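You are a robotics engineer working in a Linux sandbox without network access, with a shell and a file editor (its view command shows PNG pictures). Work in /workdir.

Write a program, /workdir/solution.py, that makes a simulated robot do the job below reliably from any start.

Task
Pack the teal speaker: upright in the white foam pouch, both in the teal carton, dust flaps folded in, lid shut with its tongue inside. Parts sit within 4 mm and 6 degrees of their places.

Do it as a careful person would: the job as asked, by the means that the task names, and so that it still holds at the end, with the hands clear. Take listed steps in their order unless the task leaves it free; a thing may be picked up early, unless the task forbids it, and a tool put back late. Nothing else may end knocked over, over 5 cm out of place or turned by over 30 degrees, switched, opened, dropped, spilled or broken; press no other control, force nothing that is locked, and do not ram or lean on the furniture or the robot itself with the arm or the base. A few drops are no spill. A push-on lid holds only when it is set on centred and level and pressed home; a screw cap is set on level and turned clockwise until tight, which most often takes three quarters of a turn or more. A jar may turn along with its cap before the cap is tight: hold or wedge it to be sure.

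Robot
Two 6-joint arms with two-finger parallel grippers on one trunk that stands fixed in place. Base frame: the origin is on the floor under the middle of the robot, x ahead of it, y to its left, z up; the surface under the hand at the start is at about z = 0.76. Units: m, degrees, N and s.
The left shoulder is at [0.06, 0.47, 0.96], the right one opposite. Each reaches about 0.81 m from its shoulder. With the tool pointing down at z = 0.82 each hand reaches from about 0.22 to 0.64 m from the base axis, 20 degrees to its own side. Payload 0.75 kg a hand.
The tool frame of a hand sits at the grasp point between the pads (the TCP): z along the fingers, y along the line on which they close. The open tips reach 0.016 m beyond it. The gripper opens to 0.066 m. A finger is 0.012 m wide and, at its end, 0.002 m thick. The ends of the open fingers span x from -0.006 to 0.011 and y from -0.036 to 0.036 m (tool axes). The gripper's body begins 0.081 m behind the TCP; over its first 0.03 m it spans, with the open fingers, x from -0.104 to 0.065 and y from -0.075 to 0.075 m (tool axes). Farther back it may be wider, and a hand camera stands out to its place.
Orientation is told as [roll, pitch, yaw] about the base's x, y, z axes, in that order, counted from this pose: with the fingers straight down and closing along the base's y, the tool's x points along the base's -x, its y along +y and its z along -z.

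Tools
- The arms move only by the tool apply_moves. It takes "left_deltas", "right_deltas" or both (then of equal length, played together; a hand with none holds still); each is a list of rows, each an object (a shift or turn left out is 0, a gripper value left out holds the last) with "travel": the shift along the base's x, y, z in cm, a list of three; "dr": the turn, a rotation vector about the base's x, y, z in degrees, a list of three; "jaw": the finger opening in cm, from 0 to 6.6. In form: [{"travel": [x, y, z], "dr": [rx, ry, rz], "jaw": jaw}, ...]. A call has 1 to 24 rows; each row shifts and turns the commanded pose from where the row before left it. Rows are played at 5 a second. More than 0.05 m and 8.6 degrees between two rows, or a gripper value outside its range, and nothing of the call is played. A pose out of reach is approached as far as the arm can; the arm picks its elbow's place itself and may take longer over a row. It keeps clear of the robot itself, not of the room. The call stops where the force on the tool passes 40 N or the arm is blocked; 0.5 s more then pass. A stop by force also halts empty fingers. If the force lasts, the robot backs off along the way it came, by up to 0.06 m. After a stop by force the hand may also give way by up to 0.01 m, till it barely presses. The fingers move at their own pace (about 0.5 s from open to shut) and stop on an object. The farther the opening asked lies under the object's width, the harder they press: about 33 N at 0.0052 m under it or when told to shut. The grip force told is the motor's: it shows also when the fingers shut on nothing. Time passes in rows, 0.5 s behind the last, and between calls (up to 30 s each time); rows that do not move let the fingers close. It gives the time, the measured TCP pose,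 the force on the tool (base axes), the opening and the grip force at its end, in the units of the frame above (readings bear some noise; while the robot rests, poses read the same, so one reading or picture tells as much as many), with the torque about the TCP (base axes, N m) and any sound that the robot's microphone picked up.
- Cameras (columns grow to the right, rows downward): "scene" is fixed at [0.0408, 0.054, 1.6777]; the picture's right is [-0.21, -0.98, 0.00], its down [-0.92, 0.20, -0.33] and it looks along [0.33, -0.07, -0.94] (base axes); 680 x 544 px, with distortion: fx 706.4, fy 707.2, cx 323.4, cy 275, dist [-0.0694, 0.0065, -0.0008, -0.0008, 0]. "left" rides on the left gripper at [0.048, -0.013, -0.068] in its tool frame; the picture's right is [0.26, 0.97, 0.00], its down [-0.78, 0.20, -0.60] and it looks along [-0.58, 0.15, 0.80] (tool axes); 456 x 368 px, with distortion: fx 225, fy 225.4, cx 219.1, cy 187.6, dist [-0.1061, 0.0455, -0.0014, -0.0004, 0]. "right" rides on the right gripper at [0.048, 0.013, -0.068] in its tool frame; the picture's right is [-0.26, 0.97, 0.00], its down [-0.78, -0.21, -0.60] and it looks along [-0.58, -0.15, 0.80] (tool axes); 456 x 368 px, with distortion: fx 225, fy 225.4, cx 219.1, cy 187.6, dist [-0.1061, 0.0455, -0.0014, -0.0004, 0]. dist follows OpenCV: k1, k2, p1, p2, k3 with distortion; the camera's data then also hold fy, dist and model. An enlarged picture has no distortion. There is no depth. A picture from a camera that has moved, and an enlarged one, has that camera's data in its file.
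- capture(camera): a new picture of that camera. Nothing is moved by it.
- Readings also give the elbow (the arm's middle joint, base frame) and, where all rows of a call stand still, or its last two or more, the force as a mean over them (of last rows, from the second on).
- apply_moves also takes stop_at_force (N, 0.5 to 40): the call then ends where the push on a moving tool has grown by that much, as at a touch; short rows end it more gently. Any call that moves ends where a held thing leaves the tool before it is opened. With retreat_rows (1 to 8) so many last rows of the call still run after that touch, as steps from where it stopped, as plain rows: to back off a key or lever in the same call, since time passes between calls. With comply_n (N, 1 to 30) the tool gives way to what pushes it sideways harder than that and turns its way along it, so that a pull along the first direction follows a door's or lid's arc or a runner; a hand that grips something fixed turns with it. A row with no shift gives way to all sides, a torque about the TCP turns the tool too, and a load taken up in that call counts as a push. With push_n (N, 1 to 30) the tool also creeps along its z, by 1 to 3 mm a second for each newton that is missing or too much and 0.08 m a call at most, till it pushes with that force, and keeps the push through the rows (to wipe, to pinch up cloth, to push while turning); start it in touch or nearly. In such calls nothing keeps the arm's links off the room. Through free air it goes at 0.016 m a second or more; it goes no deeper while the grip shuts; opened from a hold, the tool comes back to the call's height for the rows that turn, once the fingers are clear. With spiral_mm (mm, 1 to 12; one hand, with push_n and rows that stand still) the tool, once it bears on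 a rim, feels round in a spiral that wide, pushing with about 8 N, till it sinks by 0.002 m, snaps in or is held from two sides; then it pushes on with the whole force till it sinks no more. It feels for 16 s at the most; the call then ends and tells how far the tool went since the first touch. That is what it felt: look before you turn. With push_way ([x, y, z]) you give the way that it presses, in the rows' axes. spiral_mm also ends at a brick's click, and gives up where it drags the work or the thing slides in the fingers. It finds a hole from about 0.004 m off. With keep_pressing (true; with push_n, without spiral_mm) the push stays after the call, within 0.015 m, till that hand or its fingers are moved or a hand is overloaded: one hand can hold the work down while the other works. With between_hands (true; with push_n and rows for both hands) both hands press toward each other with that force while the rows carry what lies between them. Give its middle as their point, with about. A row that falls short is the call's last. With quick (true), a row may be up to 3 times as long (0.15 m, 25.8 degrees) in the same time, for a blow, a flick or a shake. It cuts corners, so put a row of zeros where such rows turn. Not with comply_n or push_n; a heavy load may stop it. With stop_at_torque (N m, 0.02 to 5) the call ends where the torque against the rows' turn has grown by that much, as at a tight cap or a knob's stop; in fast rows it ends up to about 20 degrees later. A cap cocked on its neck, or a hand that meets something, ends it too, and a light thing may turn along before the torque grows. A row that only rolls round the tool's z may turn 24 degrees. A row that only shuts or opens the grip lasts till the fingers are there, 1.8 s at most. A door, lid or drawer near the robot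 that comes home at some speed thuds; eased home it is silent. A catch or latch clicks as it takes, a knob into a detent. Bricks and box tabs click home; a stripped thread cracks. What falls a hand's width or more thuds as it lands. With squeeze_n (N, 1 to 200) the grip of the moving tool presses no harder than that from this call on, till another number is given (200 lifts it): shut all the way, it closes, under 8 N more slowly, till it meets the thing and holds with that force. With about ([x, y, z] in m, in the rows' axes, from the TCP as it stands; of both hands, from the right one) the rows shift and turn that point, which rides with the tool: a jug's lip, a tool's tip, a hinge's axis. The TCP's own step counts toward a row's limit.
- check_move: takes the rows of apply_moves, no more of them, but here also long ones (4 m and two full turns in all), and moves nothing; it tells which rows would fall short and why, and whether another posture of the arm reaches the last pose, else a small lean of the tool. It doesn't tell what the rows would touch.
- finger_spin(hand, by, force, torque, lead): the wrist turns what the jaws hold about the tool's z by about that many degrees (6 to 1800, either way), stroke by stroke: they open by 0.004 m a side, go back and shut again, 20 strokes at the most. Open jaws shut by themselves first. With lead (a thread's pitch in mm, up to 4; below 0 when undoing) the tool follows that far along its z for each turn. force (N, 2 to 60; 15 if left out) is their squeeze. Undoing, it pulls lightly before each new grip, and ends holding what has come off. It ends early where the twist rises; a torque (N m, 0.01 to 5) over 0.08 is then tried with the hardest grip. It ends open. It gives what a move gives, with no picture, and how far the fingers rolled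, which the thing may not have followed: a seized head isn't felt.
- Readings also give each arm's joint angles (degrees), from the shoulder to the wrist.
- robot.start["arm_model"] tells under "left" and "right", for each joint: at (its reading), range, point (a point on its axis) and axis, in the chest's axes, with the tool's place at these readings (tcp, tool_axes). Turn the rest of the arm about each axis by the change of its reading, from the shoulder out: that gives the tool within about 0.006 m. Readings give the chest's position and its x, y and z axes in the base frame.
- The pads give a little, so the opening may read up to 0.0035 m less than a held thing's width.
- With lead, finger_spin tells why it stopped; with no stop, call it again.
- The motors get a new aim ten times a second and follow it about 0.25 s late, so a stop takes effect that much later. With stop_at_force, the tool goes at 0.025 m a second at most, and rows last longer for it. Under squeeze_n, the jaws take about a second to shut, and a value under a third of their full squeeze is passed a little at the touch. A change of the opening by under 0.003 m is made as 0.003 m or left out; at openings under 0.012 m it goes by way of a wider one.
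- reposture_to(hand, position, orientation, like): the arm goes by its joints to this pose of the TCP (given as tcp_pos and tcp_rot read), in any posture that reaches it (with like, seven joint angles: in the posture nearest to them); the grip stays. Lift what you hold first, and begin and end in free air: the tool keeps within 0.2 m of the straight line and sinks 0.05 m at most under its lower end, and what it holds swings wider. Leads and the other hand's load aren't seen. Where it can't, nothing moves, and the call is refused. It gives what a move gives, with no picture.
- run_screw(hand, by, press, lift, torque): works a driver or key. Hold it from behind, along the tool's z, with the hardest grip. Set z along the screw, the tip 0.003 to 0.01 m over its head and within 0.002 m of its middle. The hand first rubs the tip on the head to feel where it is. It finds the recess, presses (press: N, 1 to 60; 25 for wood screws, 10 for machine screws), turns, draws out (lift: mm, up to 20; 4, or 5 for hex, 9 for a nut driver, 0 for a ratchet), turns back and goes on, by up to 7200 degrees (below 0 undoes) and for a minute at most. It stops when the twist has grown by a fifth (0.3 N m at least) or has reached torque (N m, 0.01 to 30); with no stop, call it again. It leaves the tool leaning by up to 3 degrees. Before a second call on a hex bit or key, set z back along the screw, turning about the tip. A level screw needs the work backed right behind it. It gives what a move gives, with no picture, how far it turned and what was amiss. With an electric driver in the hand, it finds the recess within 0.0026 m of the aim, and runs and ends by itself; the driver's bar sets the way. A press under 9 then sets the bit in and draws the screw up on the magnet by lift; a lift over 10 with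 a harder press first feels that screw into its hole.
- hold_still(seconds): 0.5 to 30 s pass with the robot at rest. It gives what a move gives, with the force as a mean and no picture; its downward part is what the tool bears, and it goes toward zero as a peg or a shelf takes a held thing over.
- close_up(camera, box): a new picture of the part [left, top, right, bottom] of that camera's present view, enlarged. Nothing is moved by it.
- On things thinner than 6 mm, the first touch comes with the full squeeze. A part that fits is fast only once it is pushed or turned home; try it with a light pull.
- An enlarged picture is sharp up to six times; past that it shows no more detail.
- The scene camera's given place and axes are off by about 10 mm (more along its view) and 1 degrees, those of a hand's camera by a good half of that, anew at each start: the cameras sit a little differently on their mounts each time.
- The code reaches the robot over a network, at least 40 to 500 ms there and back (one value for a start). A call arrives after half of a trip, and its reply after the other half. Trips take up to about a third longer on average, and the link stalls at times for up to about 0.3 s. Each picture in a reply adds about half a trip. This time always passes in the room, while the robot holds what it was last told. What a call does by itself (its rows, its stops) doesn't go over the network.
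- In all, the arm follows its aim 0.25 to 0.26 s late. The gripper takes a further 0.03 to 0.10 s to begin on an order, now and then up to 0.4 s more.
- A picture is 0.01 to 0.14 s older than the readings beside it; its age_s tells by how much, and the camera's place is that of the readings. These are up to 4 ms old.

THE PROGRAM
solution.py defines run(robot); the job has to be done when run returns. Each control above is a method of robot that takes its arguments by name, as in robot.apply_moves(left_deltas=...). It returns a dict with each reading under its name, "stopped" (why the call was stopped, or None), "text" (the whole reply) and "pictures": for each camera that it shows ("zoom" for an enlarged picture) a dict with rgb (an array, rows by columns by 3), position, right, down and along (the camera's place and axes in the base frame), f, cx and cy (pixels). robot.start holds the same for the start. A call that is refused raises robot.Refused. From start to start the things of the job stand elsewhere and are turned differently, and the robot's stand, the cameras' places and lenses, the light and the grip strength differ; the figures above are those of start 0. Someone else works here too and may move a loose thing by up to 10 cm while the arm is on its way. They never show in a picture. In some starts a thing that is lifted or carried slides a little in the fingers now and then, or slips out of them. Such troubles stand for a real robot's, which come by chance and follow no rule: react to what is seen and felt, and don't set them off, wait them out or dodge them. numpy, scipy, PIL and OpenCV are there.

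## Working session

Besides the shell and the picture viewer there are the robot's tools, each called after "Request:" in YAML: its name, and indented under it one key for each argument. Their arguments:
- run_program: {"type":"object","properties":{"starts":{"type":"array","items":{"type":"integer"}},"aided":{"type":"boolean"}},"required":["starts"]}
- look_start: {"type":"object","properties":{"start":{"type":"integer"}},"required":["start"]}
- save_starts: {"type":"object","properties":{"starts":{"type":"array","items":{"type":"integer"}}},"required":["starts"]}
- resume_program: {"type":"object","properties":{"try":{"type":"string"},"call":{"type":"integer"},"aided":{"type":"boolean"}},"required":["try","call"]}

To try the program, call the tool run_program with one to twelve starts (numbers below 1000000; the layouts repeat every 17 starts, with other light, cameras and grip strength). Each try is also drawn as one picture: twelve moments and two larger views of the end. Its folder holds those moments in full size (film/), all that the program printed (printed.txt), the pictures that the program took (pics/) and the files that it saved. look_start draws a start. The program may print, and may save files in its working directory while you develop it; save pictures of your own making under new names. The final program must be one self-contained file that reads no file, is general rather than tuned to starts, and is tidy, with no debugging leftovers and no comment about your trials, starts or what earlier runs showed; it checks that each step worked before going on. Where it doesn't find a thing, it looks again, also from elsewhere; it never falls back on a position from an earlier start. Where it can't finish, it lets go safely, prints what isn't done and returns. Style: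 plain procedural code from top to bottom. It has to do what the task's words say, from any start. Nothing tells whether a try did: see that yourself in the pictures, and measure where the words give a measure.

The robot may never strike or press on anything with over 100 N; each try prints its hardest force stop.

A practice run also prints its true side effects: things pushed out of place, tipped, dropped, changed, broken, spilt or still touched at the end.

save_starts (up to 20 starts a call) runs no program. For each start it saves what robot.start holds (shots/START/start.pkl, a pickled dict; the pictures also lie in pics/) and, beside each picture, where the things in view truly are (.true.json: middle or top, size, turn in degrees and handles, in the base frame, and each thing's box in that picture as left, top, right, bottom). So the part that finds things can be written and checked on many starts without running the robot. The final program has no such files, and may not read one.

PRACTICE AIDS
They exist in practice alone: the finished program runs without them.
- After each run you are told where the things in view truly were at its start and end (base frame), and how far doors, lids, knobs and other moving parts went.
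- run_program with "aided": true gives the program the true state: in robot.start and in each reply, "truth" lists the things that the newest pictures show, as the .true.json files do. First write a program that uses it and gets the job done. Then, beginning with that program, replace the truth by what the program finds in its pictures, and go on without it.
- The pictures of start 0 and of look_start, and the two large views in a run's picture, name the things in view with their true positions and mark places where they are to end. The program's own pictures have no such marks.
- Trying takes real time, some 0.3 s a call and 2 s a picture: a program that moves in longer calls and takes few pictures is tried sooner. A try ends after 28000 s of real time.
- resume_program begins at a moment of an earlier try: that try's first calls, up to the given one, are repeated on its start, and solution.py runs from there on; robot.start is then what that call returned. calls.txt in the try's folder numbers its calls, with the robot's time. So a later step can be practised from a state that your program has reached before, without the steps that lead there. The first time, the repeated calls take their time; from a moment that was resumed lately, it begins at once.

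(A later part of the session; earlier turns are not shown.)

```bash
cd /workdir && sh dev/build.sh && cat src/a_base.py src/b_shapes.py src/c_vision.py
```

```text
"""Pack the teal speaker into the foam pouch and the teal carton, and shut the carton.

The things are found by fitting their outlines to pictures. Each hand calibrates itself
from its own camera before it touches anything, and every step is checked by a new look.
Poses are 4x4 matrices, lengths are in metres and angles in radians.
"""
import itertools

import cv2
import numpy as np
from numpy.linalg import inv, norm
from scipy.optimize import least_squares
from scipy.spatial.transform import Rotation

DEG = np.pi / 180
TABLE = 0.76


class Trouble(Exception):
    """A step did not go as meant; the job goes on from a new look at the bench."""


# ---------------------------------------------------------------- geometry

def rx(a):
    c, s = np.cos(a), np.sin(a)
    return np.array([[1, 0, 0], [0, c, -s], [0, s, c]])


def ry(a):
    c, s = np.cos(a), np.sin(a)
    return np.array([[c, 0, s], [0, 1, 0], [-s, 0, c]])


def rz(a):
    c, s = np.cos(a), np.sin(a)
    return np.array([[c, -s, 0], [s, c, 0], [0, 0, 1]])


def frame(R=np.eye(3), p=(0, 0, 0)):
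    T = np.eye(4)
    T[:3, :3], T[:3, 3] = R, p
    return T


def shift(x=0, y=0, z=0):
    return frame(p=(x, y, z))


def apply(T, points):
    return np.asarray(points) @ T[:3, :3].T + T[:3, 3]


def unit(v):
    return v / np.maximum(norm(v, axis=-1, keepdims=True), 1e-12)


def turn(vector):
    return Rotation.from_rotvec(vector).as_matrix()


def from_six(x):
    return frame(turn(x[3:]), x[:3])


def to_six(T):
    return np.r_[T[:3, 3], Rotation.from_matrix(T[:3, :3]).as_rotvec()]


def blend(A, B, u):
    step = to_six(inv(A) @ B)
    return A @ from_six(u * step)


def yaw_of(T):
    return np.arctan2(T[1, 0] - T[0, 1], T[0, 0] + T[1, 1])


def tilt_of(T):
    return np.arccos(np.clip(T[2, 2], -1, 1))


def levelled(T, height):
    """The pose stood upright about the point at that height on its axis."""
    return frame(rz(yaw_of(T)), apply(T, [0, 0, height]) - [0, 0, height])


# ---------------------------------------------------------------- shapes
# A mesh has vertices V, triangles F, their colours C and edges E (two vertices, two
# triangles). A thing's frame lies in the middle of its foot, with x along its length.
# Its 'form' holds what can change in its shape: the carton's folds, the foam's width.

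NOTHING, DARK, SHADE, TEAL, WHITE = range(5)
HEIGHT = {'speaker': 0.085, 'pouch': 0.090, 'carton': 0.117}
HALF_SIZE = {'speaker': (0.0435, 0.026), 'pouch': (0.0504, 0.031), 'carton': (0.0565, 0.035)}
FLAP_HINGE, FLAP_LENGTH = (0.0555, 0.116), 0.038
LID_HINGE, LID_LENGTH, TONGUE_LENGTH = (-0.034, 0.118), 0.0667, 0.016
FLAPS, LID, TONGUE = (0, 1), 2, 3                    # the folds: flap at +x, flap at -x, lid, tongue
OPEN_FOLDS = np.array([132, 132, 141, 100]) * DEG
LATER_FOLDS = np.array([[42, 42, 141, 100], [42, 42, 100, 35], [10, 10, 28, 40], [0, 0, 0, 88]]) * DEG
TIP = np.array([0.0036, 0, 0.016])                   # middle of the fingertips, tool axes
WIDE = 0.066
FLIPS = (np.eye(4), frame(rz(np.pi)))


def loft(loops, colours, T=np.eye(4)):
    """A closed mesh through loops of points; colours are: first cap, each band, last cap."""
    n, last = len(loops[0]), (len(loops) - 1) * len(loops[0])
    faces = [(0, i + 1, i, colours[0]) for i in range(1, n - 1)]
    faces += [(last, last + i, last + i + 1, colours[-1]) for i in range(1, n - 1)]
    for k, i in itertools.product(range(len(loops) - 1), range(n)):
        a, b = k * n + i, k * n + (i + 1) % n
        faces += [(a, b, b + n, colours[k + 1]), (a, b + n, a + n, colours[k + 1])]
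    V, F, C = apply(T, np.concatenate(loops)), np.array(faces)[:, :3], np.array(faces)[:, 3]
    if np.linalg.det(V[F]).sum() < 0:
        F = F[:, ::-1]
    sides = {}
    for f, corners in enumerate(F):
        for i in range(3):
            sides.setdefault(tuple(sorted((corners[i], corners[i - 1]))), []).append(f)
    return dict(V=V, F=F, C=C, E=np.array([ends + tuple(f) for ends, f in sides.items()]))


def join(meshes):
    nv = np.cumsum([0] + [len(m['V']) for m in meshes])
    nf = np.cumsum([0] + [len(m['F']) for m in meshes])
    return dict(V=np.concatenate([m['V'] for m in meshes]),
                C=np.concatenate([m['C'] for m in meshes]),
                F=np.concatenate([m['F'] + v for m, v in zip(meshes, nv)]),
                E=np.concatenate([m['E'] + [v, v, f, f] for m, v, f in zip(meshes, nv, nf)]))


def moved(mesh, T):
    return dict(mesh, V=apply(T, mesh['V']))


def rect(x0, x1, y0, y1):
    return [(x0, y0), (x1, y0), (x1, y1), (x0, y1)]


def rounded(a, b, r, z, n=4):
    return [(sx * (a - r) + r * np.cos(u + k * np.pi / 2), sy * (b - r) + r * np.sin(u + k * np.pi / 2), z)
            for k, (sx, sy) in enumerate([(1, 1), (-1, 1), (-1, -1), (1, -1)])
            for u in np.linspace(0, np.pi / 2, n)]


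def slab(outline, z0, z1, colours, T=np.eye(4)):
    return loft([[(x, y, z) for x, y in outline] for z in (z0, z1)], colours, T)


def speaker_mesh(form=()):
    a, b, h, r = HALF_SIZE['speaker'][0], 0.0252, HEIGHT['speaker'], 0.0062
    levels = [(r - r * np.sin(u), r - r * np.cos(u)) for u in np.linspace(0.12, np.pi / 2, 4)]
    levels += [(inset, h - z) for inset, z in levels[::-1]]
    body = loft([rounded(a - i, b - i, r - i, z) for i, z in levels], [TEAL] * 9)
    grille = loft([rounded(0.0392, 0.0378, 0.004, y, 3) for y in (0.023, 0.0268)], [DARK] * 3,
                  frame(rx(np.pi / 2), [0, 0, 0.042]))
    knob = slab([(0.0104 * np.cos(u) - 0.0121, 0.0104 * np.sin(u)) for u in np.arange(16) * np.pi / 8],
                h, 0.0953, [DARK] * 3)
    key = slab(rect(0.0098, 0.0254, -0.0058, 0.0058), h, 0.0867, [DARK] * 3)
    return join([body, grille, knob, key])


def pouch_mesh(form):
    (a, b), h, r, w = HALF_SIZE['pouch'], HEIGHT['pouch'], 0.0077, 0.0031
    return loft([rounded(a, b, r, 0), rounded(a, b, r, h), rounded(a - w, b - w, r - w, h),
                 rounded(a - w, b - w, r - w, w)], [WHITE, WHITE, WHITE, SHADE, SHADE], np.diag([1, *form, 1, 1]))


def carton_mesh(folds):
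    """The carton with its flaps, lid and tongue; a lowered lid darkens what is under it."""
    (a, b), h, w, band, up = HALF_SIZE['carton'], HEIGHT['carton'], 0.0015, 0.096, rx(np.pi / 2)
    shade, teal, white = (SHADE, TEAL, WHITE) if folds[LID] > 60 * DEG else (DARK, DARK, DARK)
    flaps, body = [], [slab(rect(-a, a, -b, b), 0, w, [DARK, DARK, shade])]
    for end, fold in zip((1, -1), folds):
        wall = frame(rz((end + 1) * np.pi / 2) @ up)
        body.append(slab(rect(-a, a, 0, band), b - w, b, [shade, SHADE, WHITE], wall))
        body.append(slab(rect(-a, a, band, h), b - w, b, [shade, SHADE, TEAL], wall))
        body.append(slab(rect(-b, b, 0, FLAP_HINGE[1]), a - w, a + 1e-5, [shade, TEAL, TEAL],
                         frame(rz(end * np.pi / 2) @ up)))
        flap = [(0, -0.033), (-end * FLAP_LENGTH, -0.0297), (-end * FLAP_LENGTH, 0.020), (0, 0.0335)]
        flaps.append(slab(flap, -w / 2, w / 2, [white, white, teal],
                          frame(ry(end * fold), [end * FLAP_HINGE[0], 0, FLAP_HINGE[1]])))
    hinge = frame(rx(folds[LID]), [0, *LID_HINGE])
    lid = slab(rect(-a, a, 0, LID_LENGTH - w / 2), -w / 2, w / 2, [white, WHITE, TEAL], hinge)
    half = [(0.0545, 0), (0.0545, TONGUE_LENGTH / 2), (0.048, TONGUE_LENGTH)]
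    tongue = slab(half + [(-x, y) for x, y in half[::-1]], -w / 2, w / 2, [white, WHITE, WHITE],
                  hinge @ frame(rx(-folds[TONGUE]), [0, LID_LENGTH, 0]))
    return join([*body, *flaps, lid, tongue])


def fingers_mesh(form):
    sections = [(0.016, rect(-0.0014, 0.0086, -0.0002, 0.0016)),
                (-0.038, rect(-0.0222, 0.018, 0.0059, 0.0291)),
                (-0.060, rect(-0.030, 0.026, 0.008, 0.032))]
    return join([loft([[(x, side * (form[0] / 2 + y), z) for x, y in outline] for z, outline in sections],
                      [DARK] * 4) for side in (1, -1)])


BUILD = {'speaker': speaker_mesh, 'pouch': pouch_mesh, 'carton': carton_mesh}
FIRST_FORM = {'speaker': np.zeros(0), 'pouch': np.ones(1), 'carton': OPEN_FOLDS}


# ---------------------------------------------------------------- vision
# Poses and meshes in this part are in the camera's frame.

def camera_of(pic):
    x = unit(np.asarray(pic['right']))
    z = unit(pic['along'] - x * (x @ pic['along']))
    return frame(np.stack([x, np.cross(z, x), z], 1), pic['position'])


def pixels(pic, P):
    z = np.maximum(P[..., 2], 1e-3)
    x, y = P[..., 0] / z, P[..., 1] / z
    if 'dist' in pic:
        k1, k2, p1, p2, k3 = pic['dist']
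        r2 = np.minimum(x * x + y * y, 3)
        g = 1 + r2 * (k1 + r2 * (k2 + r2 * k3))
        x, y = (x * g + 2 * p1 * x * y + p2 * (r2 + 2 * x * x),
                y * g + p1 * (r2 + 2 * y * y) + 2 * p2 * x * y)
    return np.stack([pic['f'] * x + pic['cx'], pic.get('fy', pic['f']) * y + pic['cy']], -1)


def in_view(pic, uv, margin=4):
    return ((uv > margin) & (uv < np.array(pic['rgb'].shape[1::-1]) - 1 - margin)).all(-1)


def channels(pic):
    """Whiteness, tealness and log brightness of a picture."""
    if 'channels' not in pic:
        rgb = cv2.GaussianBlur(pic['rgb'].astype(np.float32), (0, 0), 0.8) / 255
        teal = np.clip(rgb[..., 1:].min(2) - rgb[..., 0], 0, 1) * 1.6
        pic['channels'] = np.stack([rgb.min(2), teal, np.log(rgb.mean(2) + 0.1)], -1)
    return pic['channels']


def sample(image, uv):
    rows = np.float32(uv).reshape(-1, uv.shape[-2], 2)
    values = [cv2.remap(image, part, None, cv2.INTER_LINEAR, borderMode=cv2.BORDER_REPLICATE)
              for part in np.array_split(rows, 1 + len(rows) // 30000)]
    return np.concatenate(values).reshape(uv.shape[:-1] + image.shape[2:])


def first_hit(mesh, rays):
    """How far along each ray the mesh is met (in ray lengths), its colour there and the triangle."""
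    corners = mesh['V'][mesh['F']]
    volume = np.linalg.det(corners)
    front = volume < 0
    corners = corners[front]
    a, b, c = (np.float32(rays) @ np.float32(np.cross(corners[:, i], corners[:, i - 1]).T) for i in range(3))
    nearness = np.where((a >= 0) & (b >= 0) & (c >= 0), (a + b + c) / -volume[front], 0)
    best, face = nearness.max(1), np.flatnonzero(front)[nearness.argmax(1)]
    return 1 / np.maximum(best, 1e-6), np.where(best > 0, mesh['C'][face], NOTHING), face


def pick_rows(table, keep):
    return {key: column[keep] for key, column in table.items()}


def outline(mesh, T, others=(), step=0.003):
    """The visible edge points P of a mesh at pose T, in the mesh's own frame.

    Each lies at the share u between two vertices. The normal N points from the colour 'low' to
    the colour 'high'.
    """
    mesh = moved(mesh, T)
    V, E, C = mesh['V'], mesh['E'], mesh['C']
    front = np.linalg.det(V[mesh['F']]) < 0
    one, two = front[E[:, 2]], front[E[:, 3]]
    E = E[(one != two) | (one & two & (C[E[:, 2]] != C[E[:, 3]]))]
    start, span = V[E[:, 0]], V[E[:, 1]] - V[E[:, 0]]
    count = np.round(norm(np.cross(unit(start), span), axis=1) / step + 0.15).astype(int)
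    k = np.repeat(np.arange(len(E)), count)
    u = (np.concatenate([np.arange(n) for n in count]) + 0.5) / count[k]
    P = start[k] + u[:, None] * span[k]
    N = unit(np.cross(P, span[k]))
    rays = np.concatenate([P + 0.0006 * N, P - 0.0006 * N, P])
    depth, (a, b, _), face = (column.reshape(3, -1) for column in first_hit(join([mesh, *others]), rays))
    hidden = (1 - depth) * norm(P, axis=1)
    keep = (a != b) & (hidden[2] < 0.003) & ((hidden < 0.008) | (face < len(C))).all(0) & (P[:, 2] > 0.02)
    N = np.where((a > b)[:, None], N, -N)
    return pick_rows(dict(P=apply(inv(T), P), N=N @ T[:3, :3], high=np.maximum(a, b), low=np.minimum(a, b),
                          ends=E[k, :2], u=u[:, None]), keep)


def is_strong(edges):
    """Which edge points have a bright colour against a dark one, or teal against any."""
    high, low = edges['high'], edges['low']
    return (high == TEAL) | (low == TEAL) | ((high > DARK) & (low <= DARK))


def contrast(edges, rise):
    """The rise across each edge point in the channels that tell its two colours apart."""
    high, low = edges['high'][:, None], edges['low'][:, None]
    return np.select([high == TEAL, low == TEAL, high == DARK],
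                     [rise[..., 1], rise[..., 0] - rise[..., 1], np.abs(rise[..., 2])], rise[..., 0])


def on_screen(pic, T, edges):
    P = apply(T, edges['P'])
    uv = pixels(pic, P)
    along = unit(pixels(pic, P + 1e-4 * np.cross(unit(P), edges['N'] @ T[:3, :3].T)) - uv)
    return uv, np.stack([along[:, 1], -along[:, 0]], 1)


def match_edges(pic, T, edges, reach):
    """For each edge point, the picture's edge within reach pixels: its place, normal and weight."""
    uv, n = on_screen(pic, T, edges)
    each = np.arange(len(uv))
    s = np.arange(-int(reach) - 3.0, int(reach) + 4)
    line = uv[:, None] + s[None, :, None] * n[:, None]
    profile = sum(sample(channels(pic), line + k * (n[:, None, ::-1] * [1, -1])) for k in (-1.5, 0, 1.5)) / 3
    rise = contrast(edges, profile[:, 2:] - profile[:, :-2])
    peak = (rise[:, 1:-1] >= rise[:, 2:]) & (rise[:, 1:-1] >= rise[:, :-2])
    j = (peak * np.minimum(rise[:, 1:-1], 0.25 + 0.1 * rise[:, 1:-1]) * np.exp(-0.7 * (s[2:-2] / reach) ** 2)).argmax(1)
    a, b, c = (rise[each, j + k] for k in range(3))
    offset = s[j + 2] + np.clip(0.5 * (a - c) / np.minimum(a - 2 * b + c, -1e-6), -0.5, 0.5)
    weight = np.clip((b - 0.015) / 0.08, 0, 1) * peak[each, j] * in_view(pic, uv)
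    weight *= np.where((edges['high'] == WHITE) & (edges['low'] == SHADE), 0.5, 1)
    return uv + offset[:, None] * n, n, weight


def fit(pic, build, T, form, others, spread, reach=0.008, use=None):
    """Refine a pose and a form by the picture's edges; spread tells how far each may change.

    Returns both, and the share of the visible outline that the picture bears out.
    """
    middle = frame(p=build(form)['V'].mean(0))
    before, after, x = T @ middle, inv(middle), np.r_[np.zeros(6), form]
    start, prior = x, np.diag(np.asarray(spread) ** -2.0)
    scale = pic['f'] / norm(before[:3, 3])
    for width in np.geomspace(reach, 0.0008, 7):
        width = max(width * scale, 2.5)
        mesh = build(form)
        edges = outline(mesh, T, others)
        edges = pick_rows(edges, use(edges) if use else edges['high'] > DARK)
        if len(edges['P']) < 10:
            return T, form, 0
        goal, n, weight = match_edges(pic, T, edges, width)
        bends = np.zeros((*edges['P'].shape, len(form)))
        for k, change in enumerate(np.eye(len(form))):
            slope = ((build(form + 1e-4 * change)['V'] - mesh['V']) / 1e-4)[edges['ends']]
            bends[..., k] = slope[:, 0] + edges['u'] * (slope[:, 1] - slope[:, 0])

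        def miss(x):
            P = apply(before @ from_six(x[:6]) @ after, edges['P'] + bends @ (x[6:] - form))
            return ((pixels(pic, P) - goal) * n).sum(1)

        for part in (0.6, 0.4, 0.3, 0.25):
            r = miss(x)
            J = np.stack([miss(x + 1e-5 * v) - r for v in np.eye(len(x))], 1) / 1e-5
            w = weight / (1 + (r / (part * width)) ** 2) ** 2 / (0.6 * width) ** 2
            x = x - np.linalg.solve(J.T @ (J * w[:, None]) + prior, J.T @ (w * r) + prior @ (x - start))
        good = (np.abs(miss(x)) < max(1.5, 0.0008 * scale)) & (weight > 0.2)
        T, form = before @ from_six(x[:6]) @ after, x[6:]
    counted = in_view(pic, goal) & (True if use else is_strong(edges))
    return T, form, (good & counted).sum() / max(counted.sum(), 30)


def best_of(fits):
    return max(fits, key=lambda entry: entry[2], default=(None, None, 0))


def support(pic, mesh, T, others, shifts):
    """How well the picture shows each strong edge point in view, from -1 to 1, for each shift."""
    edges = outline(mesh, T, others, step=0.006)
    edges = pick_rows(edges, is_strong(edges))
    if len(edges['P']) < 4:
        return np.zeros((1, len(shifts)))
    across = on_screen(pic, T, edges)[1][:, None] * max(1.5, 0.0025 * pic['f'] / norm(T[:3, 3]))
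    uv = pixels(pic, apply(T, edges['P'])[:, None] + shifts)
    rise = sample(channels(pic), uv + across) - sample(channels(pic), uv - across)
    return np.clip(contrast(edges, rise) / 0.25, -1, 1) * in_view(pic, uv)


def search(pic, mesh, T, shifts, yaws, others=()):
    """The best of some shifts and turns about the pose T, as (score, pose)."""
    found = []
    for yaw in yaws:
        score = support(pic, mesh, T @ frame(rz(yaw)), others, shifts @ T[:3, :3].T).mean(0)
        found.append((score.max(), T @ frame(rz(yaw), shifts[score.argmax()])))
    return max(found, key=lambda entry: entry[0])


def search_folds(pic, T, folds, others):
    """Try all angles of each of the carton's folds in turn for the best match of teal and white."""
    rays = apply(T, [0, -0.02, HEIGHT['carton']]) + grid(0.12, 0.003) @ rz(0.3)
    rays = rays[in_view(pic, pixels(pic, rays))]
    white, teal, _ = sample(channels(pic), pixels(pic, rays)[None])[0].T
    gain = {TEAL: np.clip((teal - 0.6 * white - 0.1) / 0.1, -1, 1), WHITE: np.clip((white - 0.35) / 0.1, -1, 1)}
    behind, colour_behind, _ = first_hit(join(others), rays)

    def score(trial):
        depth, colour, _ = first_hit(moved(carton_mesh(trial), T), rays)
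        colour = np.where(depth < behind, colour, colour_behind)
        return sum(gain[c][colour == c].sum() for c in gain) - 20 * min(norm(trial - folds), 0.5)

    for part in (LID, *FLAPS, TONGUE, LID):
        trials = np.tile(folds, (33, 1))
        trials[:, part] = np.linspace(0, OPEN_FOLDS[part] + 12 * DEG, len(trials))
        folds = max([folds, *trials], key=score)
    return folds


def grid(span, step, axes=2):
    line = np.arange(-span, span + step / 2, step)
    return np.stack(np.meshgrid(line, line, line if axes == 3 else 0), -1).reshape(-1, 3)


def enlarge(robot, name, lens, points, margin=6):
    """An enlarged picture round some points, or None if they are out of the camera's view."""
    size = np.array(lens['rgb'].shape[1::-1])
    uv = pixels(lens, points)
    low, high = np.maximum(uv.min(0) - margin, 0), np.minimum(uv.max(0) + margin, size)
    if (high - low).min() < 20:
        return None
    return robot.close_up(camera=name, box=[int(v) for v in (*low, *high)])['pictures']['zoom']


def padded(mesh, pad):
    """The corners of a box round the mesh."""
    return np.array(list(itertools.product(*zip(mesh['V'].min(0) - pad, mesh['V'].max(0) + pad))))
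```

```bash
cd /workdir && cat src/d_arm.py src/e_look.py
```

```text
# ---------------------------------------------------------------- arms
# The joints' readings are off by constant angles ('offset'), and the camera sits off its
# given place ('mount'). Both are found from pictures. 'hand' poses are true ones.

DOWN = np.diag([-1.0, 1.0, -1.0])
TOOL_AXES = ry(-np.pi / 2) @ DOWN
PLAY = np.array([0.30, 0.80, 0.42, 0.09, 0.12, 0.26]) * DEG    # half the friction's dead band
LOWEST = np.array([-170, -100, 26, -170, 15, -171]) * DEG
HIGHEST = np.array([170, 66, 165, 170, 122, 171]) * DEG
EASY_ELBOW = 45 * DEG                                           # a straighter arm is unsteady
OVER_ALL = 0.21                                                 # a height over all things


def forward(arm, q):
    upper, fore, tool, crank = arm['links']
    R = rz(q[0]) @ ry(q[1] + q[2] - np.pi / 2)
    wrist = arm['shoulder'] + (rz(q[0]) @ ry(q[1] + crank))[:, 2] * upper + R[:, 0] * fore
    R = R @ rx(q[3]) @ ry(q[4]) @ rx(q[5]) @ TOOL_AXES
    return frame(R, wrist + tool * R[:, 2])


def inverse(arm, T):
    """The joint angles for a tool pose; out of reach, the arm comes out stretched."""
    upper, fore, tool, crank = arm['links']
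    w = T[:3, 3] - tool * T[:3, 2] - arm['shoulder']
    d = min(norm(w), upper + fore - 1e-6)
    waist = np.arctan2(w[1], w[0])
    lift = np.arctan2(norm(w[:2]), w[2]) - np.arccos((upper**2 + d * d - fore**2) / (2 * upper * d)) - crank
    elbow = np.arccos((d * d - upper**2 - fore**2) / (2 * upper * fore)) + crank
    M = (rz(waist) @ ry(lift + elbow - np.pi / 2)).T @ T[:3, :3] @ TOOL_AXES.T
    return np.array([waist, lift, elbow, np.arctan2(M[1, 0], -M[2, 0]), np.arccos(np.clip(M[0, 0], -1, 1)),
                     np.arctan2(M[0, 1], M[0, 2])])


def tool_read(reply, side):
    R = Rotation.from_euler('xyz', reply[side + '_tcp_rot'], degrees=True).as_matrix()
    return frame(R @ DOWN, reply[side + '_tcp_pos'])


def new_arm(robot, side):
    model, chest = robot.start['arm_model'][side], np.array(robot.start['chest position'])
    shoulder, elbow, wrist = (np.array(model['point'][i]) for i in (1, 3, 5))
    crank = np.arctan2(norm((elbow - shoulder)[:2]) * np.sign((elbow - shoulder)[:2] @ (wrist - shoulder)[:2]),
                       (elbow - shoulder)[2]) - model['at'][1] * DEG
    tool, lens = tool_read(robot.start, side), robot.start['pictures'][side]
    given = inv(tool) @ camera_of(lens)
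    arm = dict(robot=robot, side=side, shoulder=np.round(chest + shoulder, 3), lens=lens,
               links=(norm(elbow - shoulder), norm(wrist - elbow), norm(model['tcp'] - wrist), crank),
               given=given, mount=given, offset=np.zeros(6), trim=np.eye(4), views=[], ready=False, held=None,
               brightest=0, aim=tool, sag=np.zeros(6), gap=robot.start[side + '_grip_width'])
    arm['q'] = inverse(arm, tool)
    return arm


def hand(arm, q=None):
    return forward(arm, (arm['q'] if q is None else q) + arm['offset']) @ arm['trim']


def joints_for(arm, H):
    return inverse(arm, H @ inv(arm['trim'])) - arm['offset']


def reaches(arm, H, spare=0):
    q = joints_for(arm, H)
    return bool((q > LOWEST + spare).all() and (q < HIGHEST - spare).all())


def drive(arm, path, jaw=None, touching=False, rest=0, **options):
    """Play a path of joint angles, then so many rows of rest.

    The command leads each moving joint by its friction, and by the sag that earlier moves showed.
    """
    side, start = arm['side'], arm['q']
    rows, aim, expected, way = [], arm['aim'], start, np.zeros(6)
    for q in path:
        gone = q - expected
        way = np.sign(gone) * ((np.abs(gone) > 0.05 * DEG) | (gone * way > 0))
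        last, aim, expected = aim, forward(arm, q + arm['sag'] + way * PLAY), expected + np.abs(way) * gone
        step = to_six(inv(last) @ aim)
        count = int(max(norm(step[:3]) / 0.048, norm(step[3:]) / (8.4 * DEG))) + 1
        travel, spin = last[:3, :3] @ step[:3] * 100 / count, last[:3, :3] @ step[3:] / DEG / count
        rows += [dict(travel=travel.tolist(), dr=spin.tolist()) for _ in range(count)]
    rows += [{} for _ in range(rest if rows else max(rest, 1))]
    if jaw is not None:
        rows[0]['jaw'] = jaw * 100
    for first in range(0, len(rows), 24):
        reply = arm['robot'].apply_moves(**{side + '_deltas': rows[first:first + 24]}, **options)
        if reply['stopped']:
            break
    tool = tool_read(reply, side)
    arm.update(q=inverse(arm, tool), gap=reply[side + '_grip_width'], aim=tool if reply['stopped'] else aim)
    if reply['stopped']:
        if 'left the tool' in reply['stopped']:
            forget_load(arm)
        raise Trouble('the %s arm was stopped: %s' % (side, reply['stopped']))
    if not touching:
        trust = np.interp(np.abs(expected - start).max(), [2 * DEG, 20 * DEG], [0.5, 0.9])
        arm['sag'] = np.clip(arm['sag'] + trust * (expected - arm['q']), -3 * DEG, 3 * DEG)
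    return reply


def forget_load(arm):
    if arm['held'] and arm['held']['name'] == 'pouch':
        reshape(arm['held'], FIRST_FORM['pouch'])
    arm['held'] = None


def nudge(arm, step, rows=1, rest=1):
    """Shift the command a little; unlike a new aim, this cannot overshoot."""
    deltas = [dict(travel=(step * 100 / rows).tolist())] * rows + [{}] * rest
    reply = arm['robot'].apply_moves(**{arm['side'] + '_deltas': deltas})
    arm.update(q=inverse(arm, tool_read(reply, arm['side'])), aim=shift(*step) @ arm['aim'])


def eased(count):
    """Shares of a way that begin and end gently."""
    speed = np.minimum(1, np.minimum(np.arange(1, count + 3), np.arange(count + 2, 0, -1)) / 3)
    return np.cumsum(speed) / speed.sum()


def line_to(arm, H, step, start=None):
    """Joint angles along a straight line to the pose H, with the wrist kept within its range."""
    qa = arm['q'] if start is None else joints_for(arm, start)
    qb = joints_for(arm, H)
    A, B = hand(arm, np.r_[qa[:5], 0]), hand(arm, np.r_[qb[:5], 0])
    length = max(norm(B[:3, 3] - A[:3, 3]) / step, np.abs(qb - qa).max() / (250 * DEG * step))
    path = []
    for u in eased(int(length) + 1) if length > 0.05 else ():
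        spin = (1 - u) * qa[5] + u * qb[5]
        q = joints_for(arm, blend(A, B, u))
        path.append(np.r_[q[:5], spin + q[5]])
    return path


def move(arm, poses, step=0.03, **options):
    """Go in straight lines through some poses."""
    path = []
    for start, H in zip([None, *poses], poses):
        path += line_to(arm, H, step, start)
    return drive(arm, path, **options)


def settle(arm, H, point, within=0.0008, below=0.005):
    """Correct by the readings till that point of the hand is in its place.

    Small misses are left to the wrist, whose joints have the least friction.
    """
    for _ in range(6):
        now = hand(arm)
        miss, twist = apply(H, point) - apply(now, point), yaw_of(H @ inv(now))
        wrist = apply(now, [0, 0, -arm['links'][2]])
        lever = apply(now, point) - wrist
        swing = turn(np.cross(lever, miss * [1, 1, 0]) / (lever @ lever) - twist * unit(lever))
        goal = frame(swing, wrist) @ frame(p=-wrist) @ now
        if not -0.0025 < miss[2] < below or tilt_of(H @ inv(goal)) > 1.2 * DEG:
            goal = shift(z=-np.clip(miss[2], 0, below) * (miss[2] < below)) @ H
        elif norm(miss[:2]) < within and abs(twist) < 0.5 * DEG:
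            break
        drive(arm, [joints_for(arm, goal)], rest=1)


def set_jaw(arm, gap, **options):
    return drive(arm, [], jaw=gap, touching=True, rest=2, **options)


def leaned(arm, H, point, most, elbow=LOWEST[2]):
    """The pose leaned about a point of the hand till the elbow is bent that far, or None."""
    pivot = apply(H, point)
    axis = unit(np.cross(pivot - arm['shoulder'], [0, 0, 1]))
    for lean in np.linspace(0, most, int(most / (1.5 * DEG)) + 2):
        pose = frame(turn(lean * axis), pivot) @ frame(p=-pivot) @ H
        if joints_for(arm, pose)[2] > elbow:
            return pose if reaches(arm, pose) else None
    return None


def within_reach(arm, H, point, most):
    """The pose, leaned by a share of the allowed angle for a steady arm, or by all of it for reach."""
    for share, elbow in ((0.5, EASY_ELBOW), (0.7, 35 * DEG), (1, LOWEST[2])):
        pose = leaned(arm, H, point, share * most, elbow)
        if pose is not None:
            return pose
    raise Trouble('the %s arm does not reach its work' % arm['side'])


def lowest_point(arm):
    """The foot of what the hand holds, or else its fingertips."""
    return arm['hold'][:3, 3] if arm['held'] else TIP


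def lifted(arm, H, height):
    """The pose raised till its lowest point is that high over the bench."""
    point = lowest_point(arm)
    H = shift(z=max(0, TABLE + height - apply(H, point)[2])) @ H
    pose = leaned(arm, H, point, 40 * DEG, 32 * DEG)
    return H if pose is None else pose


def drawn_back(arm, distance):
    """The hand's pose drawn back along its fingers."""
    return lifted(arm, hand(arm) @ shift(z=-distance), 0)


def park(arm):
    """Take the hand out of the way and out of the scene camera's view of the work."""
    H = frame(DOWN, [0.30, 0.50 * np.sign(arm['shoulder'][1]), 1.05])
    if norm(hand(arm)[:3, 3] - H[:3, 3]) > 0.03:
        low = apply(hand(arm), lowest_point(arm))[2] < TABLE + OVER_ALL - 0.02
        back = drawn_back(arm, 0.06 * (low and not arm['held']))
        move(arm, [back, lifted(arm, back, OVER_ALL), H], step=0.025 if arm['held'] else 0.045)


# ---------------------------------------------------------------- finding the things

MAT_DEPTH = 0.28
FREE = [0.03] * 3 + [0.1] * 3                        # how far a fit may shift and turn a pose
STANDING = [0.03, 0.03, 0.0005, 0.002, 0.002, 0.1]
FORM_SPREAD = {'speaker': [], 'pouch': [1e-4], 'carton': [0.05] * 4}


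def new_things():
    things = {name: dict(name=name, pose=None, touches=0, carried=0, contents=[]) for name in BUILD}
    for name, thing in things.items():
        reshape(thing, FIRST_FORM[name])
    return things


def reshape(thing, form):
    """Give a thing its form, its mesh and points along its edges to keep clear of."""
    mesh = BUILD[thing['name']](form)
    ends = mesh['V'][mesh['E'][:, :2]]
    points = np.concatenate([ends[:, 0] + u * (ends[:, 1] - ends[:, 0]) for u in np.linspace(0, 1, 12)])
    points = points[np.unique(np.round(points / 0.008), axis=0, return_index=True)[1]]
    thing.update(form=np.array(form), mesh=mesh, points=points)


def meshes_of(things, view, but=()):
    """The meshes of the things with a known place, as seen from a camera at that pose."""
    return [moved(thing['mesh'], inv(view) @ thing['pose']) for thing in things.values()
            if thing['pose'] is not None and thing['name'] not in but]


def find_on_bench(pic, view, thing):
    """Search a picture of the bench for a thing; returns its pose or None."""
    name, top = thing['name'], HEIGHT[thing['name']]
    white, teal = channels(pic)[..., 0] > 0.3, channels(pic)[..., 1] > 0.3
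    share = cv2.blur(np.float32(teal if name == 'speaker' else white | teal), (25, 25))
    shifts, loaded = grid(0.04, 0.004), name == 'carton' and thing['contents']
    for form in [thing['form'], *LATER_FOLDS] if loaded else [thing['form']]:
        yaws = np.arange(0, 180 if name == 'pouch' else 360, 6) * DEG
        if loaded and form[LID] < 120 * DEG:
            yaws = np.arange(-72, 73, 6) * DEG
        mesh, found = BUILD[name](form), []
        for x, y in itertools.product(np.arange(0.25, 0.66, 0.08), np.arange(-0.32, 0.33, 0.08)):
            T = inv(view) @ shift(x, y, TABLE)
            uv = pixels(pic, apply(T, shifts + [0, 0, top]))
            likely = (sample(share, uv[None])[0] > 0.3) & in_view(pic, uv)
            if likely.any():
                found.append(search(pic, mesh, T, shifts[likely], yaws))
        T, _, quality = best_of(fit(pic, BUILD[name], T, form, (), [0.03] * 5 + [0.2] + FORM_SPREAD[name])
                                for _, T in sorted(found, key=lambda entry: -entry[0])[:8])
        if quality > 0.74 and tilt_of(view @ T) < 10 * DEG:
            reshape(thing, form)
            ray = apply(view @ T, [0, 0, top]) - view[:3, 3]
            place = view[:3, 3] + ray * (TABLE + top - view[2, 3]) / ray[2]
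            return frame(rz(yaw_of(view @ T)), place - [0, 0, top])
    return None


def find_by_hand(arms, thing):
    """Search the bench for a thing from several places with the hands' cameras."""
    for arm in arms:
        park(arm)
    for arm, aside in itertools.product(arms, (0.18, 0.03)):
        R = ry(5 * DEG) @ DOWN
        H = leaned(arm, frame(R, [0.30, aside * np.sign(arm['shoulder'][1]), TABLE + 0.30]), TIP, 30 * DEG)
        if H is not None and not arm['held']:
            move(arm, [H], step=0.045, jaw=WIDE)
            pic = arm['robot'].capture(camera=arm['side'])['pictures'][arm['side']]
            pose = find_on_bench(pic, hand(arm) @ arm['mount'], thing)
            park(arm)
            if pose is not None:
                return pose
    raise Trouble('the %s is not in sight' % thing['name'])


def work_area(pic, things):
    """The corners of the patch of the black mat from its near edge to the farthest of the things.

    The near edge may be hidden or dark, so it is reckoned from the far one, where the green bench begins.
    """
    feet = np.concatenate([apply(thing['pose'], rounded(*HALF_SIZE[name], 0, 0)) for name, thing in things.items()])
    low, high = feet.min(0)[:2], feet.max(0)[:2]
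    x, y = np.meshgrid(np.arange(0.45, low[0] + MAT_DEPTH + 0.04, 0.002), np.arange(-0.25, 0.25, 0.004))
    points = apply(inv(camera_of(pic)), np.stack([x, y, np.full_like(x, TABLE)], -1))
    rgb = np.log(sample(np.float32(pic['rgb']), pixels(pic, points)) + 8)
    step = np.float32([[-1] * 8 + [0] * 3 + [1] * 8]) / 8
    greener = np.median(cv2.filter2D(np.clip(rgb[..., 1] - rgb[..., 0], -0.4, 0.4), -1, step), axis=0)
    if greener.max() > 0.08:
        low[0] = min(low[0], x[0, greener.argmax()] - MAT_DEPTH)
    return np.array([low - [0, 0.02], high + [0, 0.02]])


def find_fingers(arm):
    """Find where the camera sits on the hand from the outline of the open fingers.

    They are as dark as the mat, so each pixel is taken from the brightest of all pictures so far.
    """
    form, T = np.array([arm['gap']]), inv(arm['given'])
    pic = arm['robot'].close_up(camera=arm['side'], box=[0, 0, *arm['lens']['rgb'].shape[1::-1]])['pictures']['zoom']
    arm['brightest'] = np.maximum(arm['brightest'], pic['rgb'])
    pic = dict(pic, rgb=arm['brightest'])

    def near_tips(edges):
        return edges['P'][:, 2] > -0.025

    edges = outline(fingers_mesh(form), T, step=0.002)
    edges = pick_rows(edges, near_tips(edges))
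    smooth = cv2.GaussianBlur(channels(pic)[..., 2], (0, 0), 1.2)
    slopes = np.stack([cv2.Sobel(smooth, cv2.CV_32F, 1, 0), cv2.Sobel(smooth, cv2.CV_32F, 0, 1)], -1) / 4
    shifts, scores = grid(0.018, 0.001, axes=3), []
    for some in np.array_split(shifts, 20):
        slope = sample(slopes, pixels(pic, apply(T, edges['P'])[None] + some[:, None]))
        darker = np.maximum(-(slope * on_screen(pic, T, edges)[1]).sum(-1), 0)
        scores.append(np.minimum(darker * (darker / (norm(slope, axis=-1) + 1e-6)) ** 4, 0.06).mean(1))
    T = frame(p=shifts[np.concatenate(scores).argmax()]) @ T
    arm['mount'] = inv(fit(pic, fingers_mesh, T, form, (), [0.01] * 3 + [0.006] * 3 + [1e-6], 0.0015, near_tips)[0])


def calibrate(arm):
    """Find the joints' offsets: things stand upright on the bench and stay put between views."""
    def misses(x):
        trim, out, last = from_six(x[6:]), [x / np.repeat([1.5 * DEG, 0.001, 0.5 * DEG], [6, 3, 3])], {}
        for key, q, seen in arm['views']:
            T = forward(arm, q + x[:6]) @ trim @ arm['mount'] @ seen
            noise = 0.6 * DEG if key[0] == 'carton' else 0.3 * DEG
            out += [T[:2, 2] / noise, [(T[2, 3] - TABLE - HEIGHT[key[0]]) / 0.003]]
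            if key in last:
                out.append(to_six(inv(last[key]) @ T)[[0, 1, 2, 5]] / [0.0005, 0.0005, 0.001, 0.2 * DEG])
            last[key] = T
        return np.concatenate(out)

    x = np.r_[arm['offset'], to_six(arm['trim'])]
    for scale in (8, 1.5):
        x = least_squares(misses, x, loss='cauchy', f_scale=scale, x_scale=0.01, max_nfev=15).x
    arm['offset'], arm['trim'] = x[:6], from_six(x[6:])


def hand_picture(arm, points):
    """An enlarged picture from the hand's camera round some points in the base frame."""
    if arm['held']:
        points = np.r_[points, apply(hand(arm) @ arm['hold'], padded(arm['held']['mesh'], 0.008))]
    pic = enlarge(arm['robot'], arm['side'], arm['lens'], apply(inv(hand(arm) @ arm['mount']), points))
    if pic is None:
        raise Trouble('the %s hand does not see its work' % arm['side'])
    arm['q'] = inverse(arm, camera_of(pic) @ inv(arm['given']))
    return pic, hand(arm) @ arm['mount']


def in_hand(arm):
    """The meshes of the fingers and of what they hold, in the camera's frame."""
    meshes = [fingers_mesh([arm['gap']])]
    if arm['held']:
        meshes.append(moved(arm['held']['mesh'], arm['hold']))
    return [moved(mesh, inv(arm['mount'])) for mesh in meshes]


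def check_load(arm):
    if arm['held'] and arm['held']['name'] != 'carton' and arm['gap'] < 0.03:
        name = arm['held']['name']
        forget_load(arm)
        raise Trouble('the %s is not in the fingers' % name)


def measure_hold(arm, things, pic):
    """See how the load sits in the fingers, where it may have slid or swung; False if it is not made out.

    The empty pouch gives too much to be measured, and the carton is held too near.
    """
    check_load(arm)
    thing = arm['held']
    if thing['name'] == 'carton' or thing['name'] == 'pouch' and not thing['contents']:
        return True
    others = in_hand(arm)[:1] + meshes_of(things, hand(arm) @ arm['mount'])
    spread = [0.01] * 3 + [0.05] * 3 + [0.03] * len(thing['form'])
    for slide, swing in ((0, 0), (0.008, 0), (0, 12), (0, -12), (0, 25), (0, -25)):
        start = frame(ry(swing * DEG), TIP) @ frame(p=-TIP) @ arm['hold'] @ shift(z=-slide)
        T, form, quality = fit(pic, BUILD[thing['name']], inv(arm['mount']) @ start, thing['form'], others, spread, 0.006)
        if quality > 0.6:
            arm['hold'] = arm['mount'] @ T
            reshape(thing, form)
            return True
    return False


def look(arm, things, name, doubt=0.015, spread=STANDING, needed=True, least=0.62):
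    """Measure a standing thing with the hand's camera; doubt is how far off it may be.

    Returns the picture and the thing's pose in the camera's frame.
    """
    thing, top = things[name], HEIGHT[name]
    for doubt in (doubt, 0.07) if needed else (doubt,):
        pic, view = hand_picture(arm, apply(thing['pose'], padded(thing['mesh'], doubt)))
        if arm['held'] and not measure_hold(arm, things, pic):
            raise Trouble('the %s has moved in the fingers' % arm['held']['name'])
        others, forms = in_hand(arm) + meshes_of(things, view, but=[name]), [thing['form']]
        yaws = np.linspace(-1, 1, 7) * min(300 * doubt, 15) * DEG
        T = search(pic, thing['mesh'], inv(view) @ thing['pose'], grid(doubt, 0.002), yaws, others)[1]
        if name == 'carton':
            if needed and thing['contents']:
                found = search_folds(pic, T, forms[0], others + [moved(mesh, T) for mesh in thing['contents']])
                forms = [found] + forms * int(np.abs(found - forms[0]).max() > 10 * DEG)
            forms = [np.where(np.abs(form - OPEN_FOLDS) < 10 * DEG, OPEN_FOLDS, form) for form in forms]
        T, form, quality = best_of(fit(pic, BUILD[name], T, form, others, spread + FORM_SPREAD[name], min(doubt, 0.008))
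                                   for form in forms)
        if quality > least and tilt_of(view @ T) < 10 * DEG:
            break
    else:
        if needed:
            raise Trouble('the %s is not where it was seen before' % name)
        return pic, None
    if spread is FREE and quality > 0.8 and len(arm['views']) < 14:
        arm['views'].append(((name, thing['touches']), arm['q'], T @ shift(z=top)))
        calibrate(arm)
    thing['pose'] = levelled(hand(arm) @ arm['mount'] @ T, top)
    reshape(thing, form)
    return pic, T


def bearing(arm, point):
    return np.arctan2(point[1] - arm['shoulder'][1], point[0] - arm['shoulder'][0])


def viewpoint(arm, thing, yaw, distance, lean=0):
    """A pose from which the hand's camera sees a thing's top past the fingertips, or None."""
    target = apply(thing['pose'], [0, 0, HEIGHT[thing['name']]])
    sight = distance * unit(np.array([-0.25, 0, 1])) + arm['mount'][:3, 3]
    sight += np.array([-0.03, 0, 0.04]) * (thing['name'] == 'carton')
    for lean in np.arange(lean, 50 * DEG, 3 * DEG):
        R = turn(-lean * rz(bearing(arm, target))[:, 1]) @ rz(yaw) @ DOWN
        H = frame(R, target - R @ sight)
        H = shift(z=max(0, TABLE + OVER_ALL + 0.03 * np.sin(lean) - apply(H, TIP)[2])) @ H
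        if reaches(arm, H, spare=8 * DEG):
            return H
    return None


def view_from_above(arm, things, name, yaw=None, doubt=0.02):
    """Move the empty hand over a thing, turned to about that yaw, and look at it."""
    thing = things[name]
    yaw = yaw_of(hand(arm) @ frame(DOWN)) if yaw is None else yaw
    for yaw in (yaw, bearing(arm, thing['pose'][:3, 3])):
        H = viewpoint(arm, thing, yaw, 0.19)
        if H is not None:
            move(arm, [lifted(arm, hand(arm), OVER_ALL), H], step=0.04, jaw=WIDE, squeeze_n=200)
            whole = name == 'pouch' or name == 'carton' and thing['form'][:3].min() > 120 * DEG
            return look(arm, things, name, doubt, FREE if whole else STANDING)
    raise Trouble('the %s arm cannot look at the %s' % (arm['side'], name))


def get_ready(arm, things, name):
    """Calibrate an arm by looking at a thing from several sides."""
    find_fingers(arm)
    for swing, distance, lean in ((0, 0.23, 8), (-80, 0.19, 0), (-20, 0.27, 28), (80, 0.19, 0), (20, 0.18, 0)):
        yaw = bearing(arm, things[name]['pose'][:3, 3]) + swing * DEG
        H = viewpoint(arm, things[name], yaw, distance, lean * DEG)
        if H is not None:
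            move(arm, [H], step=0.04)
            if len(arm['views']) < 3:
                find_fingers(arm)
            look(arm, things, name, 0.025 if arm['views'] else 0.06, FREE)
    arm['ready'] = True
```

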